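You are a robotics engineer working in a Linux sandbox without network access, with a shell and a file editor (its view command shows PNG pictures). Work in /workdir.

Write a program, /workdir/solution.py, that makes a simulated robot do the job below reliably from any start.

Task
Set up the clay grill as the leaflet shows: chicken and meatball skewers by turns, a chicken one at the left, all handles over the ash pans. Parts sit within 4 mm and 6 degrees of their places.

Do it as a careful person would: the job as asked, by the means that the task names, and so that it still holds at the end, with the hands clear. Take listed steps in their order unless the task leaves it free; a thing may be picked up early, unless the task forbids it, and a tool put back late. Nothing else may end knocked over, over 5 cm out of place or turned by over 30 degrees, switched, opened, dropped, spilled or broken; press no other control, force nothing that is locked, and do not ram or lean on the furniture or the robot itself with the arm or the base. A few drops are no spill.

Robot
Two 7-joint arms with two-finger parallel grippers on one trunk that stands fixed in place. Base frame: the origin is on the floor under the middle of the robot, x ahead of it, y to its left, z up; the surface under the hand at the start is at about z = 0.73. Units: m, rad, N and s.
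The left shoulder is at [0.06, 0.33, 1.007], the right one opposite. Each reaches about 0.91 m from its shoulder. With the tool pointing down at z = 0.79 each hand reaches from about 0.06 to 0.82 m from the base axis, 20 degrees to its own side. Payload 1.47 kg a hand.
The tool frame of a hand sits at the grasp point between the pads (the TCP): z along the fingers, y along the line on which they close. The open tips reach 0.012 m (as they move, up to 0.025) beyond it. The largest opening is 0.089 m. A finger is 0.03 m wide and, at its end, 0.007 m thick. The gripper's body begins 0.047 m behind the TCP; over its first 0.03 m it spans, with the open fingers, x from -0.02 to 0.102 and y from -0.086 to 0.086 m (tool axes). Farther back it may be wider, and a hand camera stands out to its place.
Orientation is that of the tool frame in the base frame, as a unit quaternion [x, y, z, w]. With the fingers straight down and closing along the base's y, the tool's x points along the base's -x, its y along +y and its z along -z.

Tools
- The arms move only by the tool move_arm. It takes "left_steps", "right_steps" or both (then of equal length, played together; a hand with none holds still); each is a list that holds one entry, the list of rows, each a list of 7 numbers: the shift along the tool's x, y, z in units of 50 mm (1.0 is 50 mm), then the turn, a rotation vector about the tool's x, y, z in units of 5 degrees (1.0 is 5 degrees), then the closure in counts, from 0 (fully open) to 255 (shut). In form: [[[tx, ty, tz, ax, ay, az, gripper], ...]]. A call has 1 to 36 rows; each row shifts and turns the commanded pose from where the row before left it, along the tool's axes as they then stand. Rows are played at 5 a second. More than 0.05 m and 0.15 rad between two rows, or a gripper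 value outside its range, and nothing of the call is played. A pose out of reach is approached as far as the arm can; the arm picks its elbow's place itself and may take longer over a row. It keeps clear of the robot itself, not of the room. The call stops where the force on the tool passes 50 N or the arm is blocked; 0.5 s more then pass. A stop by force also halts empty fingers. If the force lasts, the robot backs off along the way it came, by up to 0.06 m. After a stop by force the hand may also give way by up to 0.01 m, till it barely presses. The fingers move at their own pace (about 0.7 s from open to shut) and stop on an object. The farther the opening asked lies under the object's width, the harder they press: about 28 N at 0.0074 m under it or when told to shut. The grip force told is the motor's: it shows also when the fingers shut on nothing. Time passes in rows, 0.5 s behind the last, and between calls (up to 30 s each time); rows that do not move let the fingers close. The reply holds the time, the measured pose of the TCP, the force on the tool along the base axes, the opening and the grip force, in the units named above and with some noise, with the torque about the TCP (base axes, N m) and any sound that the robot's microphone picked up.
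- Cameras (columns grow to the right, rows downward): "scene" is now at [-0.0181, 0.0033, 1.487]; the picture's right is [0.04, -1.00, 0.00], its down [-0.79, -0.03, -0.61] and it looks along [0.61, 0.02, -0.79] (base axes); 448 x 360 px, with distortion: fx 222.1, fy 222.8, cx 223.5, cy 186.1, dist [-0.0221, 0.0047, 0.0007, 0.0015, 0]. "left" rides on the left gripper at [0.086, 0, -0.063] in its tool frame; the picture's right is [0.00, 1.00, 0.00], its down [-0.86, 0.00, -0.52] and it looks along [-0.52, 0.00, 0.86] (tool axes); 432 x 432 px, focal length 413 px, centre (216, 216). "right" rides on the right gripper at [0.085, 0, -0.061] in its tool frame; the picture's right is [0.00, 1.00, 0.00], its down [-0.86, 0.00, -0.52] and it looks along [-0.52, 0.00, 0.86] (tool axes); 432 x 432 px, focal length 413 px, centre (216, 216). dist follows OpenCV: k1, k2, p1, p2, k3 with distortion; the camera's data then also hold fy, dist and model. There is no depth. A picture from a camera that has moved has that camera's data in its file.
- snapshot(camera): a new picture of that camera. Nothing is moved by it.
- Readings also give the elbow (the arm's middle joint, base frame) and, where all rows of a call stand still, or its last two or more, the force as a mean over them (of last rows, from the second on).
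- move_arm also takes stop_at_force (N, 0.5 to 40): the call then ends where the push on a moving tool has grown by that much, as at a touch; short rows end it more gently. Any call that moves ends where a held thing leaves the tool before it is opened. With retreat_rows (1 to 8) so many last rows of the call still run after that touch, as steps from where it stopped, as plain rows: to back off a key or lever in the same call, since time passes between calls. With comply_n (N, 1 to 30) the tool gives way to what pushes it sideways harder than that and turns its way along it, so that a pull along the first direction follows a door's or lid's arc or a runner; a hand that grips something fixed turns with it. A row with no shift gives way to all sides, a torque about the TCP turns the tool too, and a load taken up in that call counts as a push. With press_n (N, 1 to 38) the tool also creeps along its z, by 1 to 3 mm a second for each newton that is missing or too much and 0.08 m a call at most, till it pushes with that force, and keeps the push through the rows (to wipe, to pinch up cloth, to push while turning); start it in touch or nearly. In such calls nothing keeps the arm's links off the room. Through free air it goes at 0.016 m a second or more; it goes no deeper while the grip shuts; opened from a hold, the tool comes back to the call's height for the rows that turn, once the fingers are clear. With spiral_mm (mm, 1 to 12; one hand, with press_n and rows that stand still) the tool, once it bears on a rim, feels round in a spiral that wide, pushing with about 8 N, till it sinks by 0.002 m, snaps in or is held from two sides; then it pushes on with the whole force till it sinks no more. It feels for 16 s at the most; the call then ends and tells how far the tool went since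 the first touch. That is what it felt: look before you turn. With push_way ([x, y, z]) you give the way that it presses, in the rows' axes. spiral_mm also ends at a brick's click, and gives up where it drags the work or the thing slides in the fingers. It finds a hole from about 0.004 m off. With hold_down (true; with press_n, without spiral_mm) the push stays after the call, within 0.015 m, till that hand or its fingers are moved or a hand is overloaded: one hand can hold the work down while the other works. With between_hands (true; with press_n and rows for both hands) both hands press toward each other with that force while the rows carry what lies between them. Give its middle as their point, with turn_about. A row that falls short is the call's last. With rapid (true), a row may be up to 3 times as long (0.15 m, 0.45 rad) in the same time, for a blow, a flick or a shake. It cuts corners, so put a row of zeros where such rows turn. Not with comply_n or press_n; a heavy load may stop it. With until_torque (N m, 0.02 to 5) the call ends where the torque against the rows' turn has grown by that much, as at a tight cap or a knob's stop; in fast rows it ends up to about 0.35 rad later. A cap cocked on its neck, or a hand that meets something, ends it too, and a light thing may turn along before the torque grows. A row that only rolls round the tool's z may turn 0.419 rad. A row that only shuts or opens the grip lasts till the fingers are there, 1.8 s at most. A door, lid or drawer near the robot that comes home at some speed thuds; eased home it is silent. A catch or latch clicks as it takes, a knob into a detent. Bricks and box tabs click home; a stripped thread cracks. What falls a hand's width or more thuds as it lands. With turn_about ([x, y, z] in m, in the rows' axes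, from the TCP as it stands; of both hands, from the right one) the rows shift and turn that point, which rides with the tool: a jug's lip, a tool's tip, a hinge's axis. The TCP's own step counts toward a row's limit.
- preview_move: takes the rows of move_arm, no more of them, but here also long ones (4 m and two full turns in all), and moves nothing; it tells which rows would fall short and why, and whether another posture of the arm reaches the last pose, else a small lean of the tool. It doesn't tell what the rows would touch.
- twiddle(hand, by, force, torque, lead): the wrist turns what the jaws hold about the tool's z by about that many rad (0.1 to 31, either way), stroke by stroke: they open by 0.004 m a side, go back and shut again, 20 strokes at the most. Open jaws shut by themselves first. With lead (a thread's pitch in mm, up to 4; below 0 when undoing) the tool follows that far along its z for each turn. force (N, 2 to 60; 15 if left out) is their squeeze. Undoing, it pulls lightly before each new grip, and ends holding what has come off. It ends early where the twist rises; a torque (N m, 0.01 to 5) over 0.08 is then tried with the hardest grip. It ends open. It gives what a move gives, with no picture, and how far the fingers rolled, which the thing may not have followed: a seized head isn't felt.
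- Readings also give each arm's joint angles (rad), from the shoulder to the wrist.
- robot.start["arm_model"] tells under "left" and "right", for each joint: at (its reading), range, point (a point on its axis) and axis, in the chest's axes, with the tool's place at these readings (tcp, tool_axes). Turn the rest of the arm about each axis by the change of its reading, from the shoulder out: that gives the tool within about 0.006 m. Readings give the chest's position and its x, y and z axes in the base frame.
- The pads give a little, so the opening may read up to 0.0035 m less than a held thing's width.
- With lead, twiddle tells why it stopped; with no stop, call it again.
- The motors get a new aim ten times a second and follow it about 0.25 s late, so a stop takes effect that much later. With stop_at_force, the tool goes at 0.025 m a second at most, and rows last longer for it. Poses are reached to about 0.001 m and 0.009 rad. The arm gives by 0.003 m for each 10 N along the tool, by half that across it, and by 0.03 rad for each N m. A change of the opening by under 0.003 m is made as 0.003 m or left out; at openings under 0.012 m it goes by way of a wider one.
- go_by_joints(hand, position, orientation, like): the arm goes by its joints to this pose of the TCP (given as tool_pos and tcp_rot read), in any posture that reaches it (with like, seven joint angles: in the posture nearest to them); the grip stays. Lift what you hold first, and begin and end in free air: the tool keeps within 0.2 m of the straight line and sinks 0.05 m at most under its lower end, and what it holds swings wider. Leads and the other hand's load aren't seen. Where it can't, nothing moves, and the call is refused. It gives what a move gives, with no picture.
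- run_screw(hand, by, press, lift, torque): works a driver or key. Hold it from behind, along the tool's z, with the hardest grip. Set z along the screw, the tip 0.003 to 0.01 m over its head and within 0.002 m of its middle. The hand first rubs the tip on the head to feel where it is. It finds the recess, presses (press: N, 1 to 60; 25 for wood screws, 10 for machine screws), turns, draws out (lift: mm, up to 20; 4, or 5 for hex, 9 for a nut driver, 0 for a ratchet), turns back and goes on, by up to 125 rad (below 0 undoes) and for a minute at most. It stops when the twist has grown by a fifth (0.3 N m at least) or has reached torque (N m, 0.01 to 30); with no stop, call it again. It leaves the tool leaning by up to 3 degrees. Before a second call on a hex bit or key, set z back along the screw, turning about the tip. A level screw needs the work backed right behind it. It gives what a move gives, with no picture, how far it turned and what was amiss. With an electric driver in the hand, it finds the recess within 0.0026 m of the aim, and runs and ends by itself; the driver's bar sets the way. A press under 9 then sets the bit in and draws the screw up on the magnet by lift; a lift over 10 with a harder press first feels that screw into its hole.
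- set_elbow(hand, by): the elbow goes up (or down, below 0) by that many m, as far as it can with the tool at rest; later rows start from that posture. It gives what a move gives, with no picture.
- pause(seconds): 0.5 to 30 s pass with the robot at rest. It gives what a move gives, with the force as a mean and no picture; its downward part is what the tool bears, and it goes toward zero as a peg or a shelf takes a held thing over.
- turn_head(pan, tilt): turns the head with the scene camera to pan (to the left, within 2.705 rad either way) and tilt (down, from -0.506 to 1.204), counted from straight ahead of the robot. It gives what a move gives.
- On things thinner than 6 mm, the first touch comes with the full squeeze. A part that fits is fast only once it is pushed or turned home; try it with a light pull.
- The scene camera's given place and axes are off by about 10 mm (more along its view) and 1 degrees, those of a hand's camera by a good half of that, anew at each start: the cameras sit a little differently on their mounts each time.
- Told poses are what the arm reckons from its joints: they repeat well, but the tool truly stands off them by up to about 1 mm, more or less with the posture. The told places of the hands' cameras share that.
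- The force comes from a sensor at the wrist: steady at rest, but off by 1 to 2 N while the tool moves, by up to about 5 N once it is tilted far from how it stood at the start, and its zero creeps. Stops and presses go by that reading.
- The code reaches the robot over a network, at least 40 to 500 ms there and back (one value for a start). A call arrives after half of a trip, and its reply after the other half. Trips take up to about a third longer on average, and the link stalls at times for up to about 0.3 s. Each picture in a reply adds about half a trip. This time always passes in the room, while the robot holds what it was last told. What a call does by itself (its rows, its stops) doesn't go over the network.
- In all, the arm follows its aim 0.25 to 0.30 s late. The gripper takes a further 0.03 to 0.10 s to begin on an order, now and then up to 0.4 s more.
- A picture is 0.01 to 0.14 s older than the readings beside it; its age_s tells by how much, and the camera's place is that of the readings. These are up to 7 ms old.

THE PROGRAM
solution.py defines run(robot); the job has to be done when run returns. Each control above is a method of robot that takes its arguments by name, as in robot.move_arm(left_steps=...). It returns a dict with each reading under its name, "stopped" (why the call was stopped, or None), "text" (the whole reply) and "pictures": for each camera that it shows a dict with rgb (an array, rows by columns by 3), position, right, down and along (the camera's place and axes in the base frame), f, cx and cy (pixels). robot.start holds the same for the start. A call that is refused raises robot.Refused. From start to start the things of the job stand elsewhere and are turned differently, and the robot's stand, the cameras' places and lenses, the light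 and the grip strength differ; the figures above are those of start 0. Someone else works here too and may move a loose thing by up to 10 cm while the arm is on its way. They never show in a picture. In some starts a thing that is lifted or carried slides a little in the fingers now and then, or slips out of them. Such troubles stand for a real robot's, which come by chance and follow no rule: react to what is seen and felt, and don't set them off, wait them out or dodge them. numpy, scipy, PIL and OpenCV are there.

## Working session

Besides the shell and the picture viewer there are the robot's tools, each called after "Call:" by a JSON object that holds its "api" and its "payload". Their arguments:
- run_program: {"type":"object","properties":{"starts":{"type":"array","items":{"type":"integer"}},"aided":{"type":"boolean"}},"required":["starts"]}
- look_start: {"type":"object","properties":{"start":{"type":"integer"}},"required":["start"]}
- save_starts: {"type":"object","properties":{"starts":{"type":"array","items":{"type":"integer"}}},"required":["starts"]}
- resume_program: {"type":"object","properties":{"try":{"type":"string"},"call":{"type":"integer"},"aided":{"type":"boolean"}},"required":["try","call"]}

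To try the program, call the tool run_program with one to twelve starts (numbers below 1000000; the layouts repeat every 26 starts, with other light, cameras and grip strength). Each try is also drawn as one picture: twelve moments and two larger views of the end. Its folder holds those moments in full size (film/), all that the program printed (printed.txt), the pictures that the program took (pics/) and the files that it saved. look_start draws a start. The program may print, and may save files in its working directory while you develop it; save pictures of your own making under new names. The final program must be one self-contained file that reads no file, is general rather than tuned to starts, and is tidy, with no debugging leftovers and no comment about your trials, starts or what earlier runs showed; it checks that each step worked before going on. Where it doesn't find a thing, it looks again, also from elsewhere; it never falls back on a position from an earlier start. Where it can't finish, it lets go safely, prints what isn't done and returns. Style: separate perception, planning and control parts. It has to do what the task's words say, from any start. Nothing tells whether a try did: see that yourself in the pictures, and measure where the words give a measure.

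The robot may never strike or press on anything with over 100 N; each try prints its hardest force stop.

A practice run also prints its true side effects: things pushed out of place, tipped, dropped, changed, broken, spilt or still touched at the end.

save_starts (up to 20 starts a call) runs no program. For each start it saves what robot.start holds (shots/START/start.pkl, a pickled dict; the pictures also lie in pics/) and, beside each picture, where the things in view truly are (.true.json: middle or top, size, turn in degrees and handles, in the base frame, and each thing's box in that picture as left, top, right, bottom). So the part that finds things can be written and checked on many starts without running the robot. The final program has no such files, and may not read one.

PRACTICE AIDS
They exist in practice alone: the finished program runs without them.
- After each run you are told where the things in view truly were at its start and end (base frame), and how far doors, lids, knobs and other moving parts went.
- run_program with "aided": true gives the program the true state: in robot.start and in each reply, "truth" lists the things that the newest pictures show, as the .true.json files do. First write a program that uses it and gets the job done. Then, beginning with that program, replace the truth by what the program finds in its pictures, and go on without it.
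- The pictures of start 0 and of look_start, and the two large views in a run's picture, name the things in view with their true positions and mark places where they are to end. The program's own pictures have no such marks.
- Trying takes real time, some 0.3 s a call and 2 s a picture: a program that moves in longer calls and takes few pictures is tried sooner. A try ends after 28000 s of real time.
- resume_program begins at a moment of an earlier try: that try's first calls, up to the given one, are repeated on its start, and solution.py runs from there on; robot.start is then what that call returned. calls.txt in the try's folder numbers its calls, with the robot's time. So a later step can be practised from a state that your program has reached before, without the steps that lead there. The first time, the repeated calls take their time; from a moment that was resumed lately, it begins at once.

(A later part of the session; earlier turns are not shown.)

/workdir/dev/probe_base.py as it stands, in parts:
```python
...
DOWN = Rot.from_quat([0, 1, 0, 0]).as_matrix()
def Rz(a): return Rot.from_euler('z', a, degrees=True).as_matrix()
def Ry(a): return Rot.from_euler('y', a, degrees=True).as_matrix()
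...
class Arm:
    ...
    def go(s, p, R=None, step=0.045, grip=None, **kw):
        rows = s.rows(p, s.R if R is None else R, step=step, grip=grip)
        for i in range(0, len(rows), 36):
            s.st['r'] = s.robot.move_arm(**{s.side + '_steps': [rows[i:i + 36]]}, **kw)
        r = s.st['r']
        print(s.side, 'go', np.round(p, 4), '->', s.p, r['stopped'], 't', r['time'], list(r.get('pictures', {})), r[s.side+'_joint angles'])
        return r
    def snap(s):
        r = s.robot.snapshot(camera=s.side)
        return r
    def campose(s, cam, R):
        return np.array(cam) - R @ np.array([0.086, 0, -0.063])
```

View /workdir/tmp/a1.png

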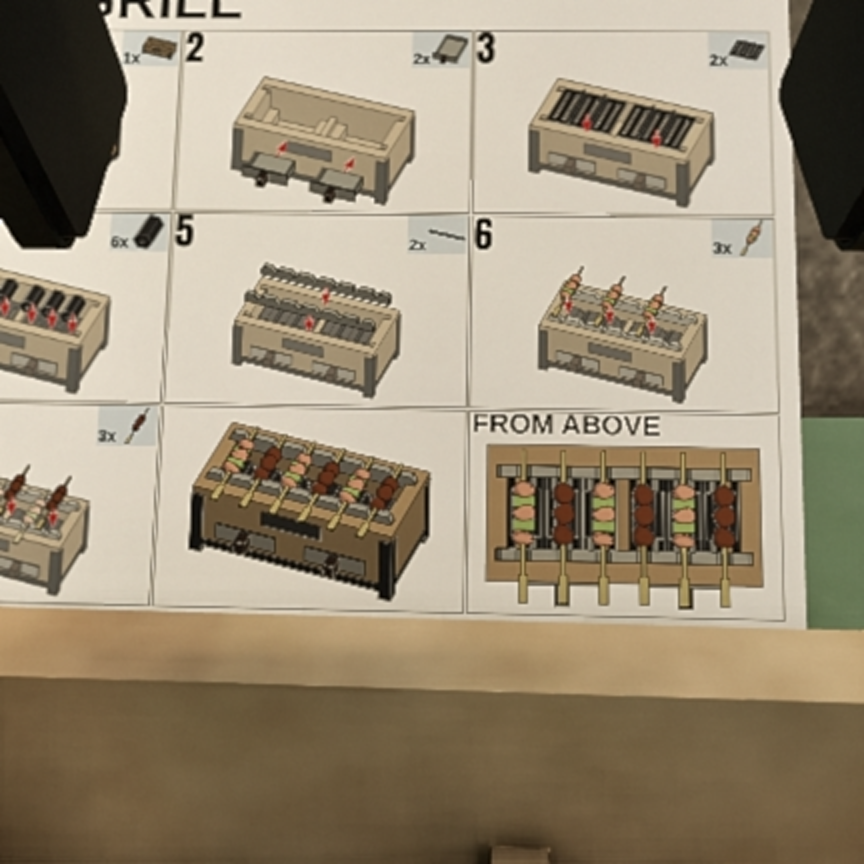

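View /workdir/tmp/a2.png

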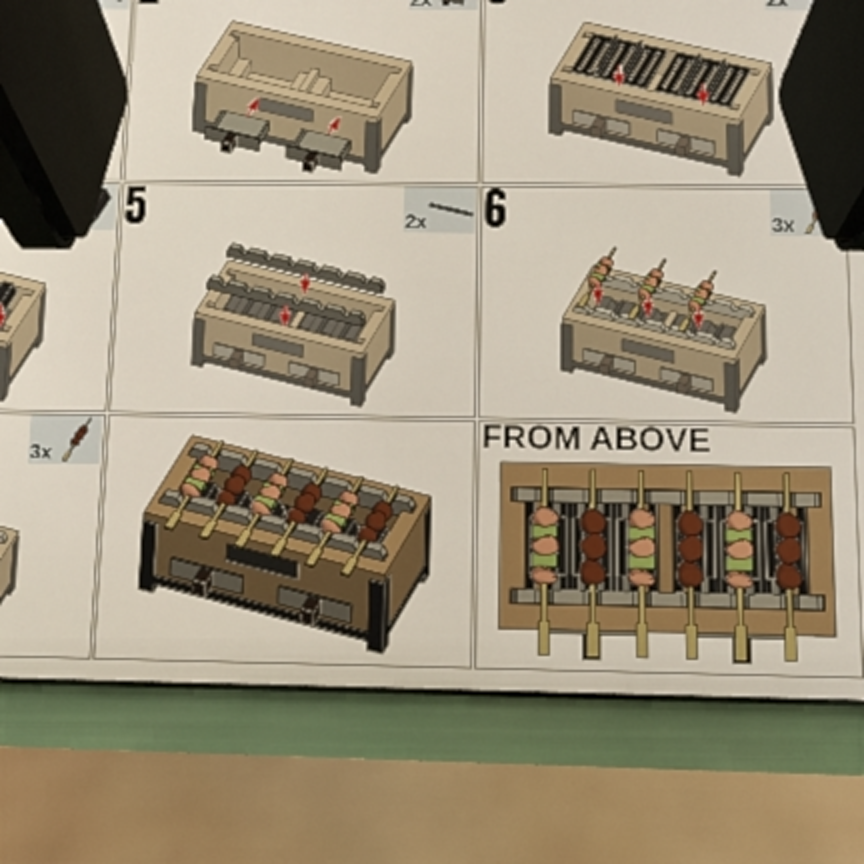

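View /workdir/runs/003_start0/film.png

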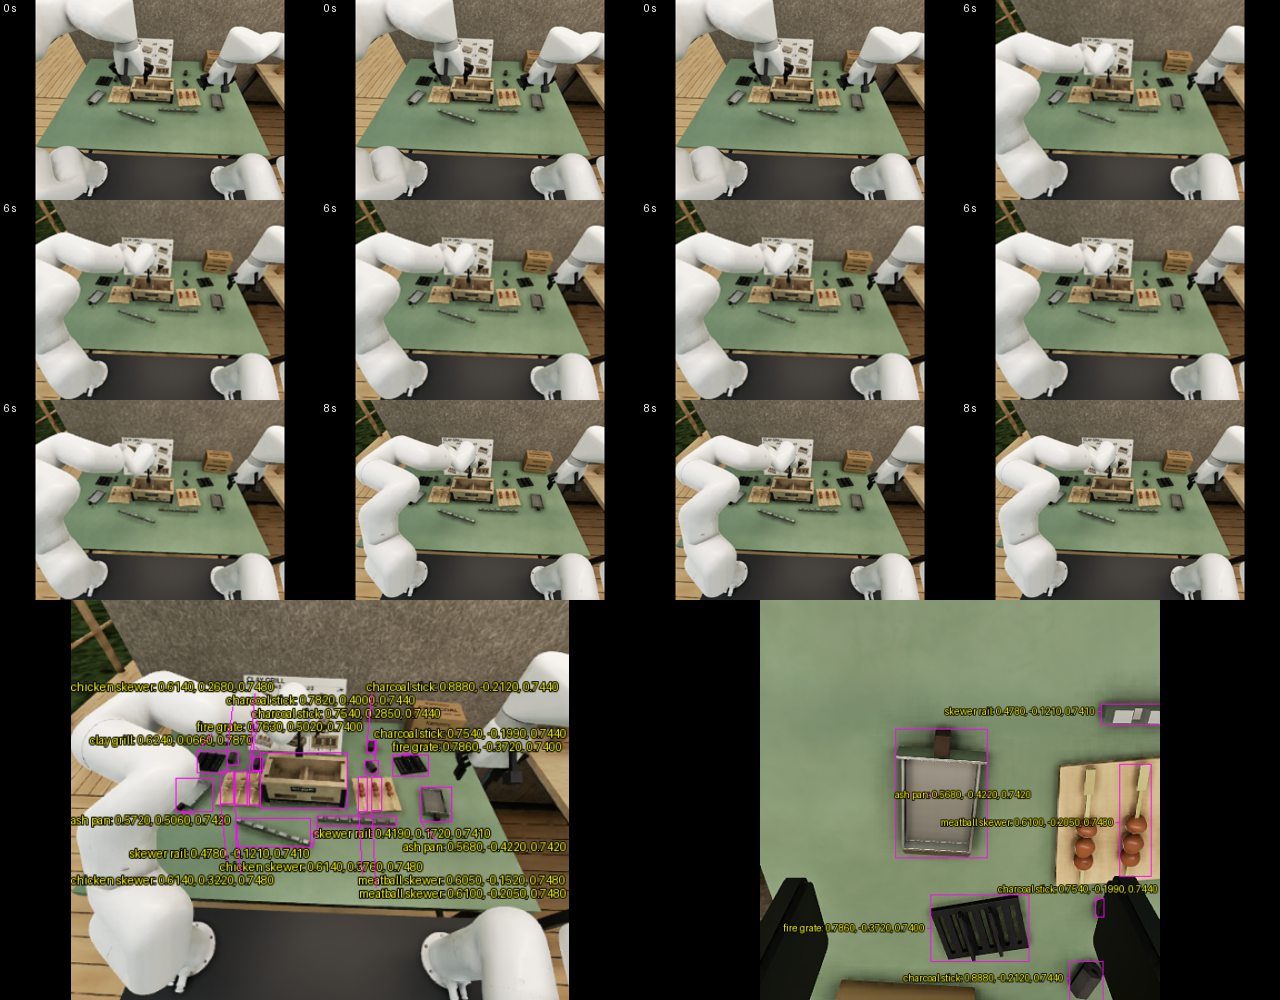

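```bash
cd /workdir; cat dev/probe_base.py > solution.py; cat >> solution.py <<'EOF'
import json
def run(robot):
    st = {'r': robot.start}
    L, Rr = Arm(robot, 'left', st), Arm(robot, 'right', st)
    log = []
    def shot(A, name, target, dist, pitch, yaw=0):
        # pitch: angle of the view from straight down, toward +x
        R = Rz(yaw) @ Ry(-(pitch - 31.15)) @ DOWN
        along = R @ np.array([-0.517, 0, 0.856])
        cam = np.array(target) - dist * along
        p = A.campose(cam, R)
        if p[2] < A.p[2]:
            A.go([p[0], p[1], A.p[2]], R)
        else:
            A.go([A.p[0], A.p[1], p[2]], R)
        A.go(p, R)
        A.st['r'] = robot.pause(seconds=0.5)
        r = A.snap()
        print('SHOT', name, r['text'])
        import cv2
        pic = r['pictures'][A.side]
        cv2.imwrite(f'v_{name}.png', pic['rgb'][:, :, ::-1])
        json.dump({k: (np.array(v).tolist()) for k, v in pic.items() if k != 'rgb'} | {'truth': r.get('truth')}, open(f'v_{name}.json', 'w'))
    Rr.go([0.45, -0.42, 1.02], DOWN)
    R = Ry(-35) @ DOWN
    L.go([0.55, 0.08, 1.0], R)
    L.go([0.72, 0.17, 0.93], R, grip=0); L.snap()
    L.go([0.76, 0.17, 0.90], R, grip=0); L.snap()
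    L.go([0.6, 0.1, 1.0], DOWN)
    G = np.array([0.624, 0.066, 0.845])
    shot(L, 'g_top', G, 0.36, 0)
    shot(L, 'g_30', G - [0, 0, 0.03], 0.36, 31)
    shot(L, 'g_topL', G + [0, 0.07, 0], 0.2, 0)
    shot(L, 'g_topR', G + [0, -0.07, 0], 0.2, 0)
    shot(L, 'g_30L', G + [0, 0.07, -0.03], 0.24, 31)
    shot(L, 'g_side', G + [0, 0.10, -0.03], 0.24, 35, 70)
    shot(L, 'g_side2', G + [0, -0.04, -0.03], 0.24, 40, -80)
    L.go([0.45, 0.1, 1.0], DOWN)
    shot(L, 'g_front', G + [-0.075, 0.0, -0.06], 0.36, 65)
    shot(L, 'g_frontL', G + [-0.075, 0.07, -0.08], 0.2, 70)
    shot(L, 'rail_30', [0.419, 0.172, 0.74], 0.33, 45, -17)
    shot(L, 'rail_top', [0.419, 0.172, 0.74], 0.33, 10, -17)
    shot(L, 'rail_close', [0.419+0.07*0.29, 0.172+0.07*0.956, 0.74], 0.17, 55, -17)
    L.go([0.5, 0.4, 0.95], DOWN)
    shot(L, 'pan_30', [0.572, 0.506, 0.74], 0.22, 35, -21)
    shot(L, 'pan_top', [0.572, 0.506, 0.74], 0.22, 0, -21)
    shot(L, 'pan_side', [0.572, 0.506, 0.74], 0.22, 50, 69)
    shot(L, 'grate_30', [0.763, 0.502, 0.74], 0.2, 45, -6)
    shot(L, 'grate_top', [0.763, 0.502, 0.74], 0.2, 10, -6)
    shot(L, 'grate_side', [0.763, 0.502, 0.74], 0.2, 50, 70)
    shot(L, 'coal', [0.782, 0.4, 0.74], 0.17, 45, 0)
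    shot(L, 'chick_top', [0.614, 0.322, 0.74], 0.24, 0, 0)
    shot(L, 'chick_30', [0.614, 0.322, 0.74], 0.22, 45, 0)
    L.go([0.5, 0.4, 0.95], DOWN)
    shot(Rr, 'meat_top', [0.61, -0.205, 0.74], 0.24, 0, 5)
    shot(Rr, 'meat_side', [0.61, -0.205, 0.74], 0.22, 55, 85)
EOF
```

```text
(no output)
```

Call:
{"api": "run_program", "payload": {"starts": [0], "aided": true}}

```text
start 0: the program ran to its end; ended at 126 s after 102 calls; force stops 0; side effects: none; picture: runs/004_start0/film.png
truly, at the start (base frame, m): clay grill middle [0.624, 0.066, 0.787], turned -92.0 degrees; ash pan middle [0.572, 0.506, 0.742], turned -111.0 degrees; fire grate middle [0.763, 0.502, 0.74], turned -96.0 degrees; charcoal stick middle [0.754, 0.285, 0.744], turned -94.0 degrees; charcoal stick middle [0.782, 0.4, 0.744], turned -93.0 degrees; skewer rail middle [0.419, 0.172, 0.741], turned -107.0 degrees; ash pan middle [0.568, -0.422, 0.742], turned -95.0 degrees; fire grate middle [0.786, -0.372, 0.74], turned -77.0 degrees; charcoal stick middle [0.754, -0.199, 0.744], turned -63.0 degrees; charcoal stick middle [0.888, -0.212, 0.744], turned -105.0 degrees; skewer rail middle [0.478, -0.121, 0.741], turned -91.0 degrees; chicken skewer middle [0.614, 0.376, 0.748], turned -90.0 degrees; meatball skewer middle [0.605, -0.152, 0.748], turned -85.0 degrees; chicken skewer middle [0.614, 0.322, 0.748], turned -90.0 degrees; meatball skewer middle [0.61, -0.205, 0.748], turned -85.0 degrees; chicken skewer middle [0.614, 0.268, 0.748], turned -90.0 degrees
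truly, at the end (base frame, m): clay grill middle [0.624, 0.066, 0.787], turned -92.0 degrees; ash pan middle [0.572, 0.506, 0.742], turned -111.0 degrees; fire grate middle [0.763, 0.502, 0.74], turned -96.0 degrees; charcoal stick middle [0.76, 0.21, 0.744], turned -108.0 degrees; charcoal stick middle [0.754, 0.285, 0.744], turned -94.0 degrees; charcoal stick middle [0.782, 0.4, 0.744], turned -93.0 degrees; skewer rail middle [0.419, 0.172, 0.741], turned -107.0 degrees; ash pan middle [0.568, -0.422, 0.742], turned -95.0 degrees; fire grate middle [0.786, -0.372, 0.74], turned -77.0 degrees; charcoal stick middle [0.757, -0.062, 0.744], turned -54.0 degrees; charcoal stick middle [0.754, -0.199, 0.744], turned -63.0 degrees; charcoal stick middle [0.888, -0.212, 0.744], turned -105.0 degrees; skewer rail middle [0.478, -0.121, 0.741], turned -91.0 degrees; chicken skewer middle [0.614, 0.376, 0.748], turned -90.0 degrees; meatball skewer middle [0.605, -0.152, 0.748], turned -85.0 degrees; chicken skewer middle [0.614, 0.322, 0.748], turned -90.0 degrees
 [-1.173, 1.723, 2.121, 2.056, -1.827, 2.253, -1.285]
left go [0.5481 0.4437 0.8496] -> [0.5478 0.4436 0.8499] None t 84.4 [] [-1.314, 1.723, 1.868, 2.15, -1.866, 2.026, -1.246]
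SHOT pan_side taken
left go [0.7204 0.5065 0.8495] -> [0.7204 0.5062 0.8496] None t 88.7 [] [-1.04, 1.684, 1.883, 1.379, -1.794, 1.62, -2.965]
left go [0.7204 0.5065 0.8409] -> [0.7206 0.5063 0.8406] None t 89.6 [] [-1.045, 1.696, 1.871, 1.381, -1.796, 1.604, -2.953]
SHOT grate_30 taken
left go [0.7206 0.5064 0.8472] -> [0.7203 0.5058 0.843 ] None t 92.3 [] [-0.808, 1.489, 1.7, 0.984, -1.574, 1.726, -3.06]
left go [0.7857 0.4996 0.8472] -> [0.7202 0.5062 0.8431] None t 93.1 [] [-0.808, 1.489, 1.7, 0.986, -1.574, 1.726, -3.06]
SHOT grate_top taken
left go [0.7454 0.4537 0.8431] -> [0.7459 0.4537 0.8427] None t 97.7 [] [-0.749, 1.442, 1.593, 1.196, -1.789, 1.667, -1.496]
left go [0.7454 0.4537 0.8368] -> [0.7446 0.4538 0.8373] None t 98.7 [] [-0.757, 1.447, 1.587, 1.208, -1.789, 1.66, -1.489]
SHOT grate_side taken
left go [0.7604 0.4    0.8375] -> [0.7607 0.3997 0.837 ] None t 102.8 [] [-0.838, 1.529, 1.663, 1.288, -1.663, 1.452, -2.686]
left go [0.7604 0.4    0.8197] -> [0.7604 0.4005 0.8195] None t 103.9 [] [-0.838, 1.562, 1.66, 1.288, -1.689, 1.445, -2.69]
SHOT coal taken
left go [0.7605 0.4005 0.8816] -> [0.7587 0.4016 0.8432] None t 107.3 [] [-0.276, 1.442, 1.614, 0.356, -1.564, 1.768, -3.06]
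left go [0.6551 0.322  0.8816] -> [0.7394 0.3857 0.85  ] None t 109.2 [] [-0.218, 1.424, 1.616, 0.295, -1.559, 1.859, -3.063]
SHOT chick_top taken
left go [0.7396 0.3862 0.855 ] -> [0.739  0.3848 0.8559] None t 112.0 [] [-0.89, 1.491, 1.674, 1.405, -1.63, 1.482, -2.62]
left go [0.5571 0.322  0.855 ] -> [0.5573 0.3228 0.8541] None t 113.9 [] [-1.33, 1.484, 1.738, 2.215, -1.593, 1.499, -2.241]
SHOT chick_30 taken
left go [0.5  0.4  0.95] -> [0.4998 0.4011 0.9499] None t 116.8 [] [-1.445, 1.367, 1.965, 2.051, -1.194, 1.805, -2.447]
right go [ 0.6509 -0.2014  1.0198] -> [ 0.6087 -0.2465  1.0196] None t 118.9 [] [3.06, -1.04, -2.08, 0.442, -0.773, 2.269, -2.834]
right go [ 0.6509 -0.2014  0.8816] -> [ 0.6149 -0.2383  0.9936] None t 119.8 [] [3.072, -1.086, -2.08, 0.445, -0.782, 2.239, -2.822]
SHOT meat_top taken
right go [ 0.6034 -0.2808  0.9934] -> [ 0.6097 -0.2589  0.9937] None t 123.4 [] [2.562, -1.574, -0.885, 1.339, -1.555, 2.267, -3.061]
right go [ 0.6034 -0.2808  0.8434] -> [ 0.6097 -0.2585  0.9933] None t 124.3 [] [2.564, -1.573, -0.887, 1.337, -1.555, 2.269, -3.06]
SHOT meat_side taken
```

```bash
cd /workdir; grep -v SHOT runs/004_start0/printed.txt | head -40; cat > dev/mont.py <<'EOF'
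import sys,cv2,numpy as np
def mont(fs,out,cols=2,scale=2,flip=True,gamma=1.0):
    ims=[]
    for f in fs:
        m=cv2.imread(f)
        if flip and m.shape[0]==432: m=m[::-1,::-1]
        if m.shape[:2]!=(432,432):
            c=np.zeros((432,432,3),np.uint8); c[:m.shape[0],:]=m[:432,8:440] if m.shape[1]==448 else m[:432,:432]; m=c
        m=(255*(m/255.)**gamma).astype(np.uint8)
        m=cv2.resize(m,None,fx=scale,fy=scale,interpolation=cv2.INTER_CUBIC)
        cv2.putText(m,f.split('/')[-1][:-4],(4,14),0,0.5,(0,255,255),1)
        ims.append(m)
    while len(ims)%cols: ims.append(np.zeros_like(ims[0]))
    cv2.imwrite(out,np.vstack([np.hstack(ims[i:i+cols]) for i in range(0,len(ims),cols)]))
if __name__=='__main__':
    mont(sys.argv[5:],sys.argv[1],int(sys.argv[2]),float(sys.argv[3]),gamma=float(sys.argv[4]))
EOF
R=runs/004_start0; ls $R $R/pics | head -100; python3 dev/mont.py tmp/a.png 2 2 1 $(ls $R/pics/*left.png | sed -n 2,3p) $R/v_g_top.png $R/v_g_30.png; python3 dev/mont.py tmp/b.png 2 2 0.8 $R/v_g_{topL,30L,side,side2}.png
```

```text
right go [ 0.45 -0.42  1.02] -> [ 0.4498 -0.4207  1.0203] None t 1.4 [] [1.286, -0.878, -1.08, 2.1, -0.744, 1.56, -2.723]
left go [0.55 0.08 1.  ] -> [0.5506 0.0797 1.0005] None t 3.1 [] [0.773, -0.051, -0.234, 2.196, -0.621, 0.545, -2.145]
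left go [0.72 0.17 0.93] -> [0.7196 0.1691 0.9305] None t 5.6 [] [0.429, 0.424, -0.199, 1.852, -0.264, 0.288, -2.637]
left go [0.76 0.17 0.9 ] -> [0.7605 0.1705 0.9009] None t 7.7 [] [0.363, 0.588, -0.154, 1.684, -0.23, 0.284, -2.677]
left go [0.6 0.1 1. ] -> [0.5992 0.1005 0.9999] None t 9.6 [] [0.401, 0.384, 0.002, 1.447, 0.0, 1.309, -2.74]
left go [0.5992 0.1005 1.1066] -> [0.5997 0.101  1.0523] None t 11.0 [] [0.346, 0.913, 0.038, 0.393, 0.082, 2.089, -2.735]
left go [0.6651 0.066  1.1066] -> [0.5988 0.101  1.0524] None t 11.9 [] [0.346, 0.913, 0.038, 0.394, 0.082, 2.091, -2.735]
left go [0.5988 0.101  1.0604] -> [0.5993 0.1003 1.0596] None t 15.5 [] [0.314, 0.405, 0.119, 1.246, -0.042, 1.494, -2.717]
left go [0.5245 0.066  1.0604] -> [0.5241 0.067  1.0592] None t 16.6 [] [0.374, 0.201, 0.166, 1.531, -0.037, 1.421, -2.599]
left go [0.6651 0.136  1.0605] -> [0.595  0.1012 1.0608] None t 19.5 [] [0.319, 0.859, 0.141, 0.469, 0.007, 2.065, -2.712]
left go [0.6651 0.136  0.9466] -> [0.5958 0.1023 1.0567] None t 20.4 [] [0.311, 0.831, 0.141, 0.534, 0.007, 2.032, -2.716]
left go [ 0.6651 -0.004   1.0567] -> [0.5953 0.102  1.0555] None t 22.8 [] [0.318, 0.876, 0.141, 0.454, 0.007, 2.075, -2.714]
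left go [ 0.6651 -0.004   0.9466] -> [0.5955 0.101  1.0541] None t 23.8 [] [0.318, 0.867, 0.141, 0.475, 0.009, 2.063, -2.712]
left go [0.5863 0.136  1.0539] -> [0.5868 0.1354 1.0537] None t 26.6 [] [0.248, 0.3, 0.131, 1.412, -0.038, 1.435, -2.763]
left go [0.5863 0.136  0.9575] -> [0.586  0.1362 0.9573] None t 28.7 [] [0.232, 0.312, 0.138, 1.67, -0.042, 1.161, -2.761]
left go [0.6077 0.1213 0.9573] -> [0.6072 0.1217 0.9584] None t 32.9 [] [0.393, 0.4, -0.003, 1.543, -0.072, 1.201, -1.508]
left go [0.6077 0.1213 0.9546] -> [0.6071 0.1214 0.9542] None t 33.8 [] [0.393, 0.401, -0.003, 1.552, -0.072, 1.19, -1.508]
left go [0.6137 0.0846 0.9545] -> [0.6126 0.0904 0.9529] None t 40.4 [] [-0.492, 1.497, 1.967, 1.529, -1.506, 1.824, -3.054]
left go [0.6137 0.0846 0.9499] -> [0.6126 0.0903 0.9528] None t 42.1 [] [-0.468, 1.55, 2.023, 1.527, -1.564, 1.878, -3.063]
left go [0.45 0.1  1.  ] -> [0.4504 0.1002 1.0009] None t 45.8 [] [-0.586, 1.473, 2.142, 1.906, -1.26, 2.063, -1.703]
left go [0.3293 0.066  1.0009] -> [0.3289 0.066  1.0014] None t 47.5 [] [-0.599, 1.353, 2.267, 2.513, -1.442, 2.005, -1.258]
left go [0.3293 0.066  0.9328] -> [0.3286 0.0659 0.9317] None t 48.5 [] [-0.641, 1.414, 2.093, 2.637, -1.583, 1.927, -1.21]
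left go [0.4676 0.136  0.9322] -> [0.4674 0.1359 0.932 ] None t 52.2 [] [-0.983, 1.552, 1.967, 2.592, -1.904, 1.77, -1.623]
left go [0.4676 0.136  0.8384] -> [0.4683 0.1369 0.8385] None t 54.3 [] [-1.049, 1.581, 1.656, 2.663, -2.183, 1.637, -1.567]
left go [0.4683 0.137  0.9328] -> [0.4689 0.1366 0.9333] None t 57.5 [] [-0.904, 1.559, 2.012, 2.272, -1.485, 1.784, -2.084]
left go [0.2902 0.2114 0.9328] -> [0.2899 0.2111 0.9324] None t 59.2 [] [-1.281, 1.77, 2.327, 2.824, -1.141, 1.906, -1.918]
left go [0.29   0.211  0.9752] -> [0.2892 0.2113 0.9741] None t 63.1 [] [-1.021, 1.475, 2.14, 2.292, -0.724, 2.063, -1.899]
left go [0.4193 0.1719 0.9752] -> [0.4195 0.1713 0.9758] None t 64.6 [] [-0.742, 1.36, 1.972, 1.829, -0.915, 2.105, -2.114]
left go [0.4057 0.2492 0.976 ] -> [0.4061 0.249  0.9766] None t 68.1 [] [-1.37, 1.744, 2.271, 2.635, -1.382, 1.812, -2.232]
left go [0.4057 0.2492 0.8147] -> [0.4058 0.2495 0.8146] None t 69.6 [] [-1.696, 1.679, 1.625, 2.852, -1.866, 1.419, -2.281]
left go [0.5  0.4  0.95] -> [0.5006 0.3992 0.9492] None t 72.7 [] [-1.41, 1.412, 1.984, 2.04, -1.225, 1.857, -2.429]
left go [0.5383 0.5189 0.9492] -> [0.5369 0.5209 0.9499] None t 74.2 [] [-1.325, 1.754, 2.204, 1.833, -1.604, 2.155, -3.067]
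left go [0.5383 0.5189 0.8632] -> [0.5378 0.5193 0.9488] None t 75.1 [] [-1.323, 1.752, 2.199, 1.834, -1.607, 2.155, -3.06]
left go [0.6104 0.4913 0.9488] -> [0.5511 0.5141 0.9476] None t 77.6 [] [-1.216, 1.653, 2.149, 1.679, -1.587, 2.213, -3.065]
left go [0.6104 0.4913 0.8616] -> [0.5547 0.5143 0.9387] None t 78.5 [] [-1.173, 1.667, 2.15, 1.639, -1.625, 2.255, -3.061]
left go [0.5481 0.4437 0.9386] -> [0.5484 0.4433 0.9386] None t 83.3 [] [-1.173, 1.723, 2.121, 2.056, -1.827, 2.253, -1.285]
left go [0.5481 0.4437 0.8496] -> [0.5478 0.4436 0.8499] None t 84.4 [] [-1.314, 1.723, 1.868, 2.15, -1.866, 2.026, -1.246]
left go [0.7204 0.5065 0.8495] -> [0.7204 0.5062 0.8496] None t 88.7 [] [-1.04, 1.684, 1.883, 1.379, -1.794, 1.62, -2.965]
left go [0.7204 0.5065 0.8409] -> [0.7206 0.5063 0.8406] None t 89.6 [] [-1.045, 1.696, 1.871, 1.381, -1.796, 1.604, -2.953]
left go [0.7206 0.5064 0.8472] -> [0.7203 0.5058 0.843 ] None t 92.3 [] [-0.808, 1.489, 1.7, 0.984, -1.574, 1.726, -3.06]
runs/004_start0:
calls.txt
film
film.png
pics
printed.txt
solution.py
v_chick_30.json
v_chick_30.png
v_chick_top.json
v_chick_top.png
v_coal.json
v_coal.png
v_g_30.json
v_g_30.png
v_g_30L.json
v_g_30L.png
v_g_front.json
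v_g_front.png
v_g_frontL.json
v_g_frontL.png
v_g_side.json
v_g_side.png
v_g_side2.json
v_g_side2.png
v_g_top.json
v_g_top.png
v_g_topL.json
v_g_topL.png
v_g_topR.json
v_g_topR.png
v_grate_30.json
v_grate_30.png
v_grate_side.json
v_grate_side.png
v_grate_top.json
v_grate_top.png
v_meat_side.json
v_meat_side.png
v_meat_top.json
v_meat_top.png
v_pan_30.json
v_pan_30.png
v_pan_side.json
v_pan_side.png
v_pan_top.json
v_pan_top.png
v_rail_30.json
v_rail_30.png
v_rail_close.json
v_rail_close.png
v_rail_top.json
v_rail_top.png

runs/004_start0/pics:
000_left.json
000_left.png
000_right.json
000_right.png
000_scene.json
000_scene.png
005_left.json
005_left.png
007_left.json
007_left.png
013_left.json
013_left.png
018_left.json
018_left.png
022_left.json
022_left.png
027_left.json
027_left.png
032_left.json
032_left.png
037_left.json
037_left.png
042_left.json
042_left.png
048_left.json
048_left.png
053_left.json
053_left.png
058_left.json
058_left.png
063_left.json
063_left.png
068_left.json
068_left.png
074_left.json
074_left.png
078_left.json
078_left.png
083_left.json
083_left.png
088_left.json
088_left.png
093_left.json
093_left.png
098_left.json
```

View /workdir/tmp/a.png

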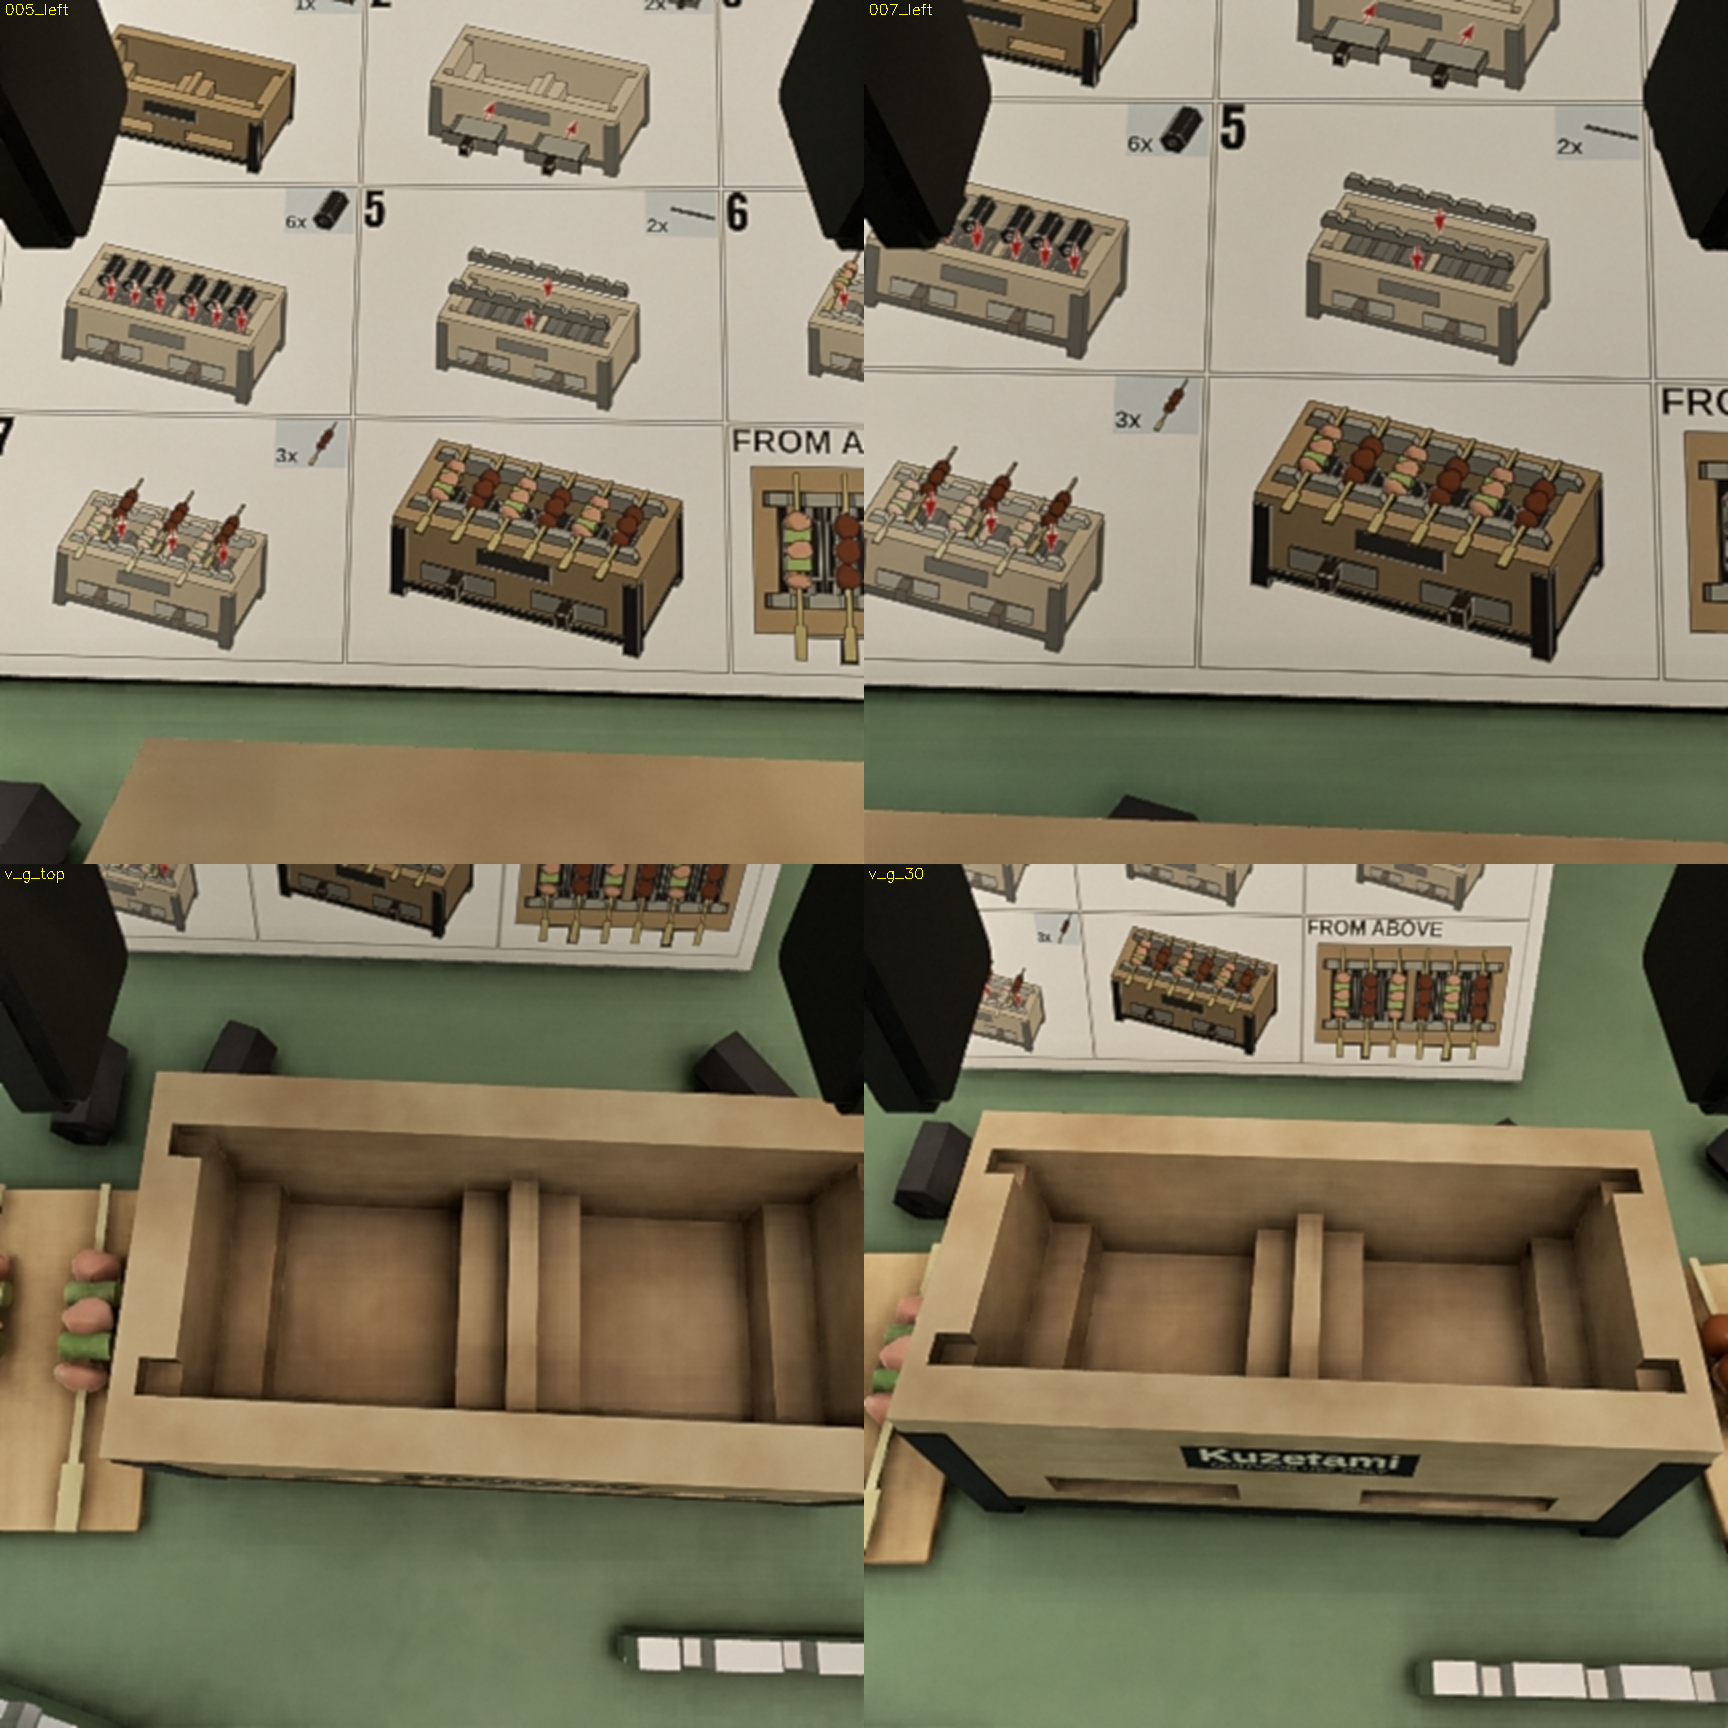

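View /workdir/tmp/b.png

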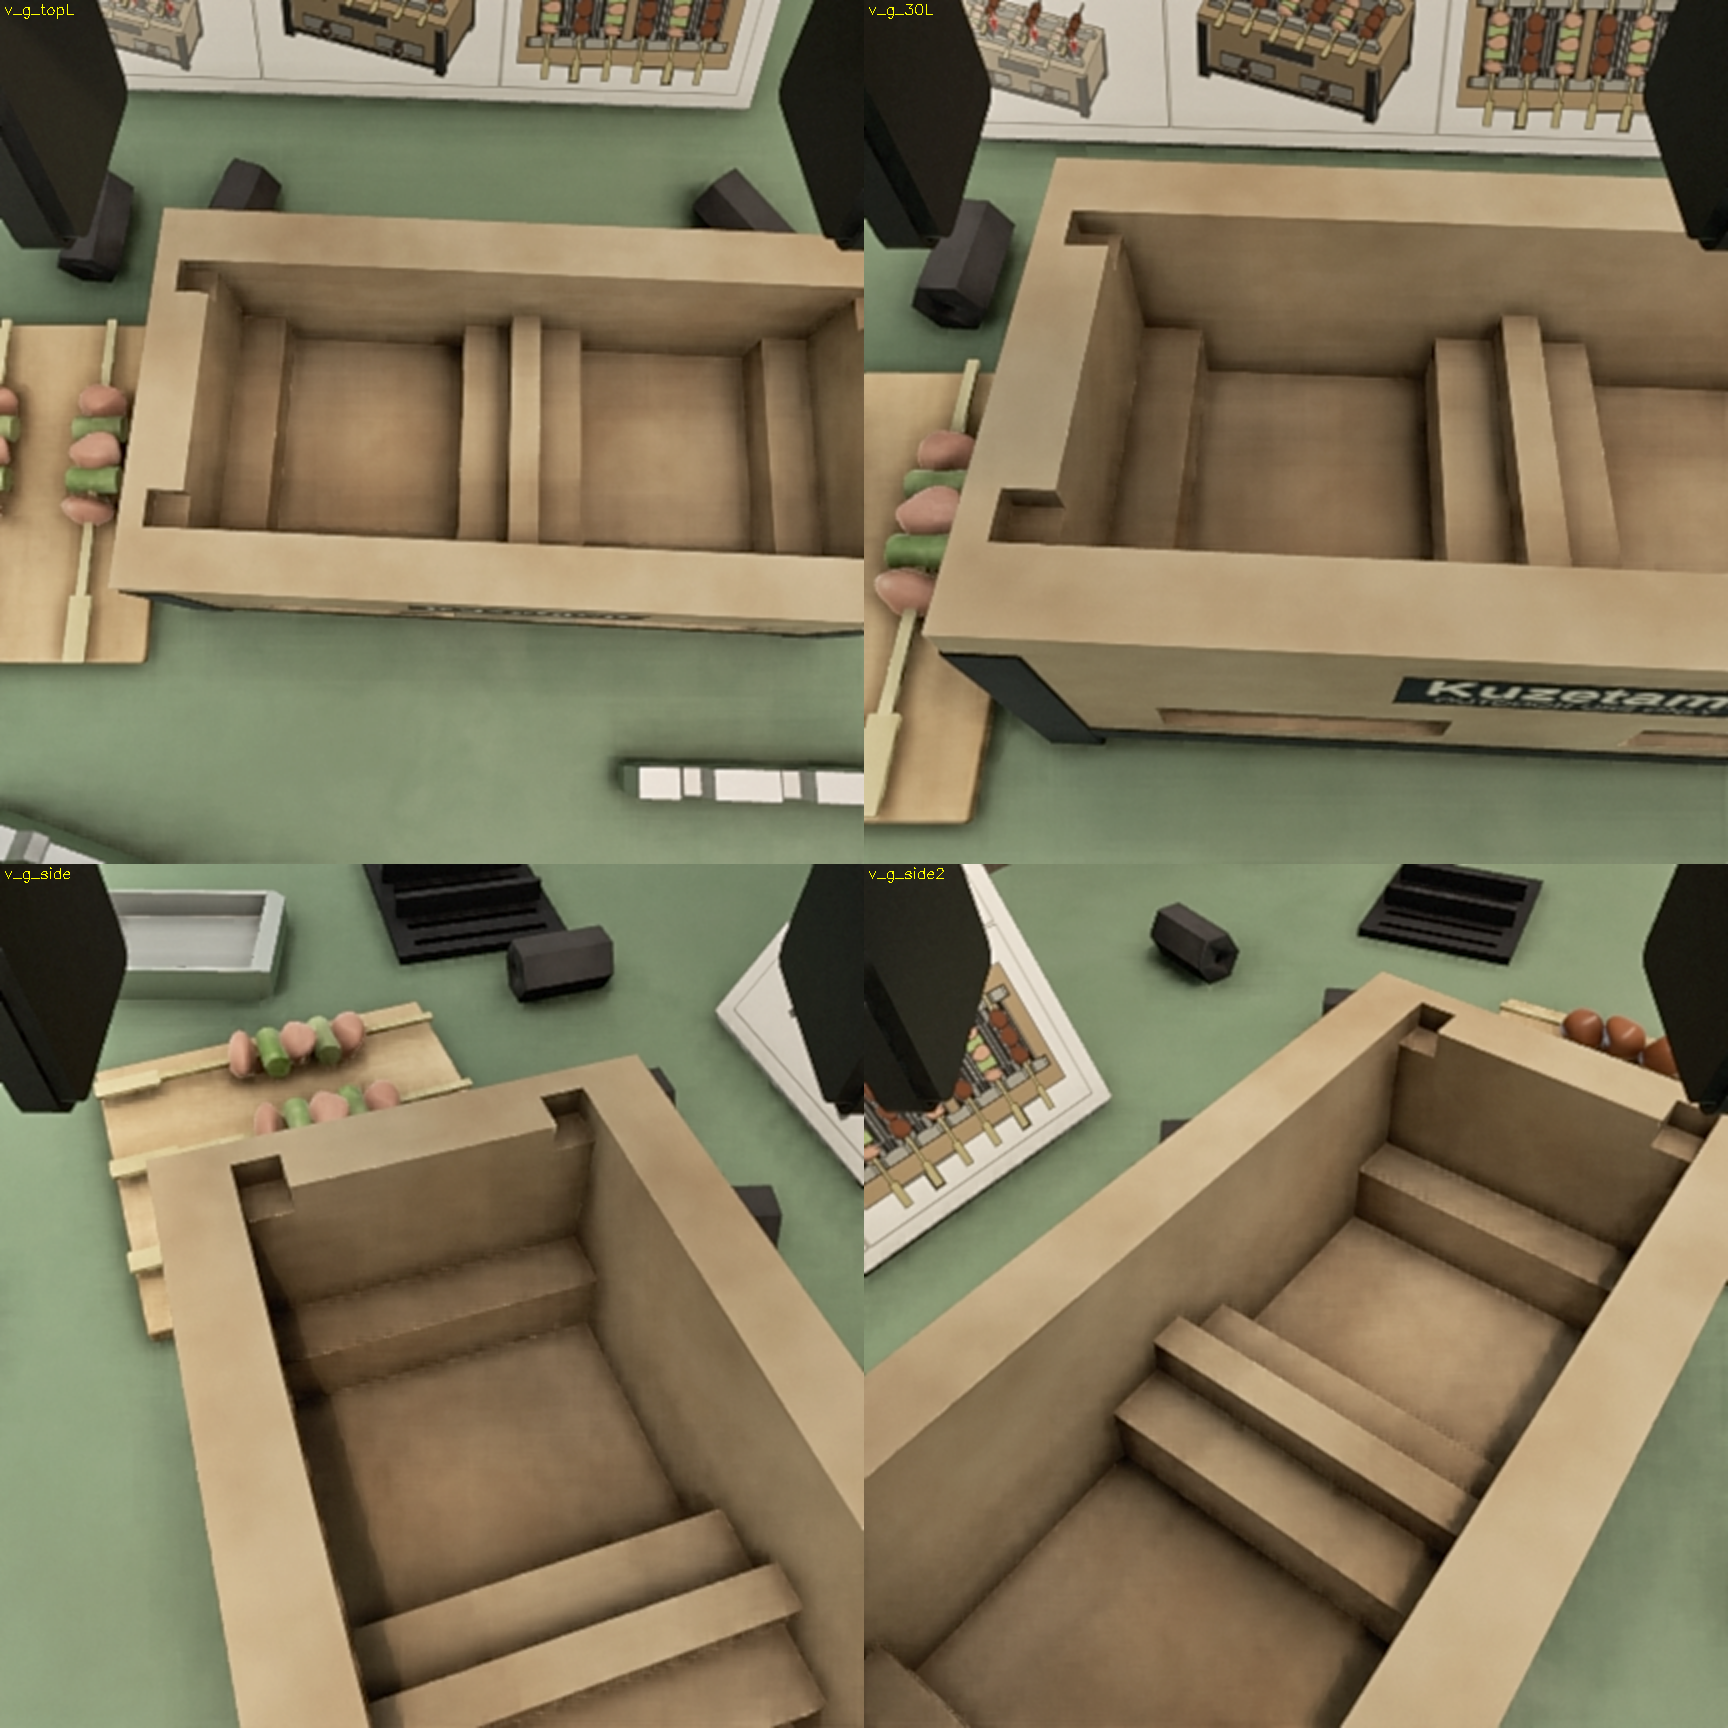

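```bash
cd /workdir; R=runs/004_start0; python3 dev/mont.py tmp/a.png 3 1.4 0.8 $R/v_{g_front,g_frontL,rail_close,rail_30,rail_top,chick_30}.png; python3 dev/mont.py tmp/b.png 3 1.4 0.6 $R/v_{pan_top,pan_side,coal,grate_30,grate_top,grate_side}.png
```

```text
(no output)
```

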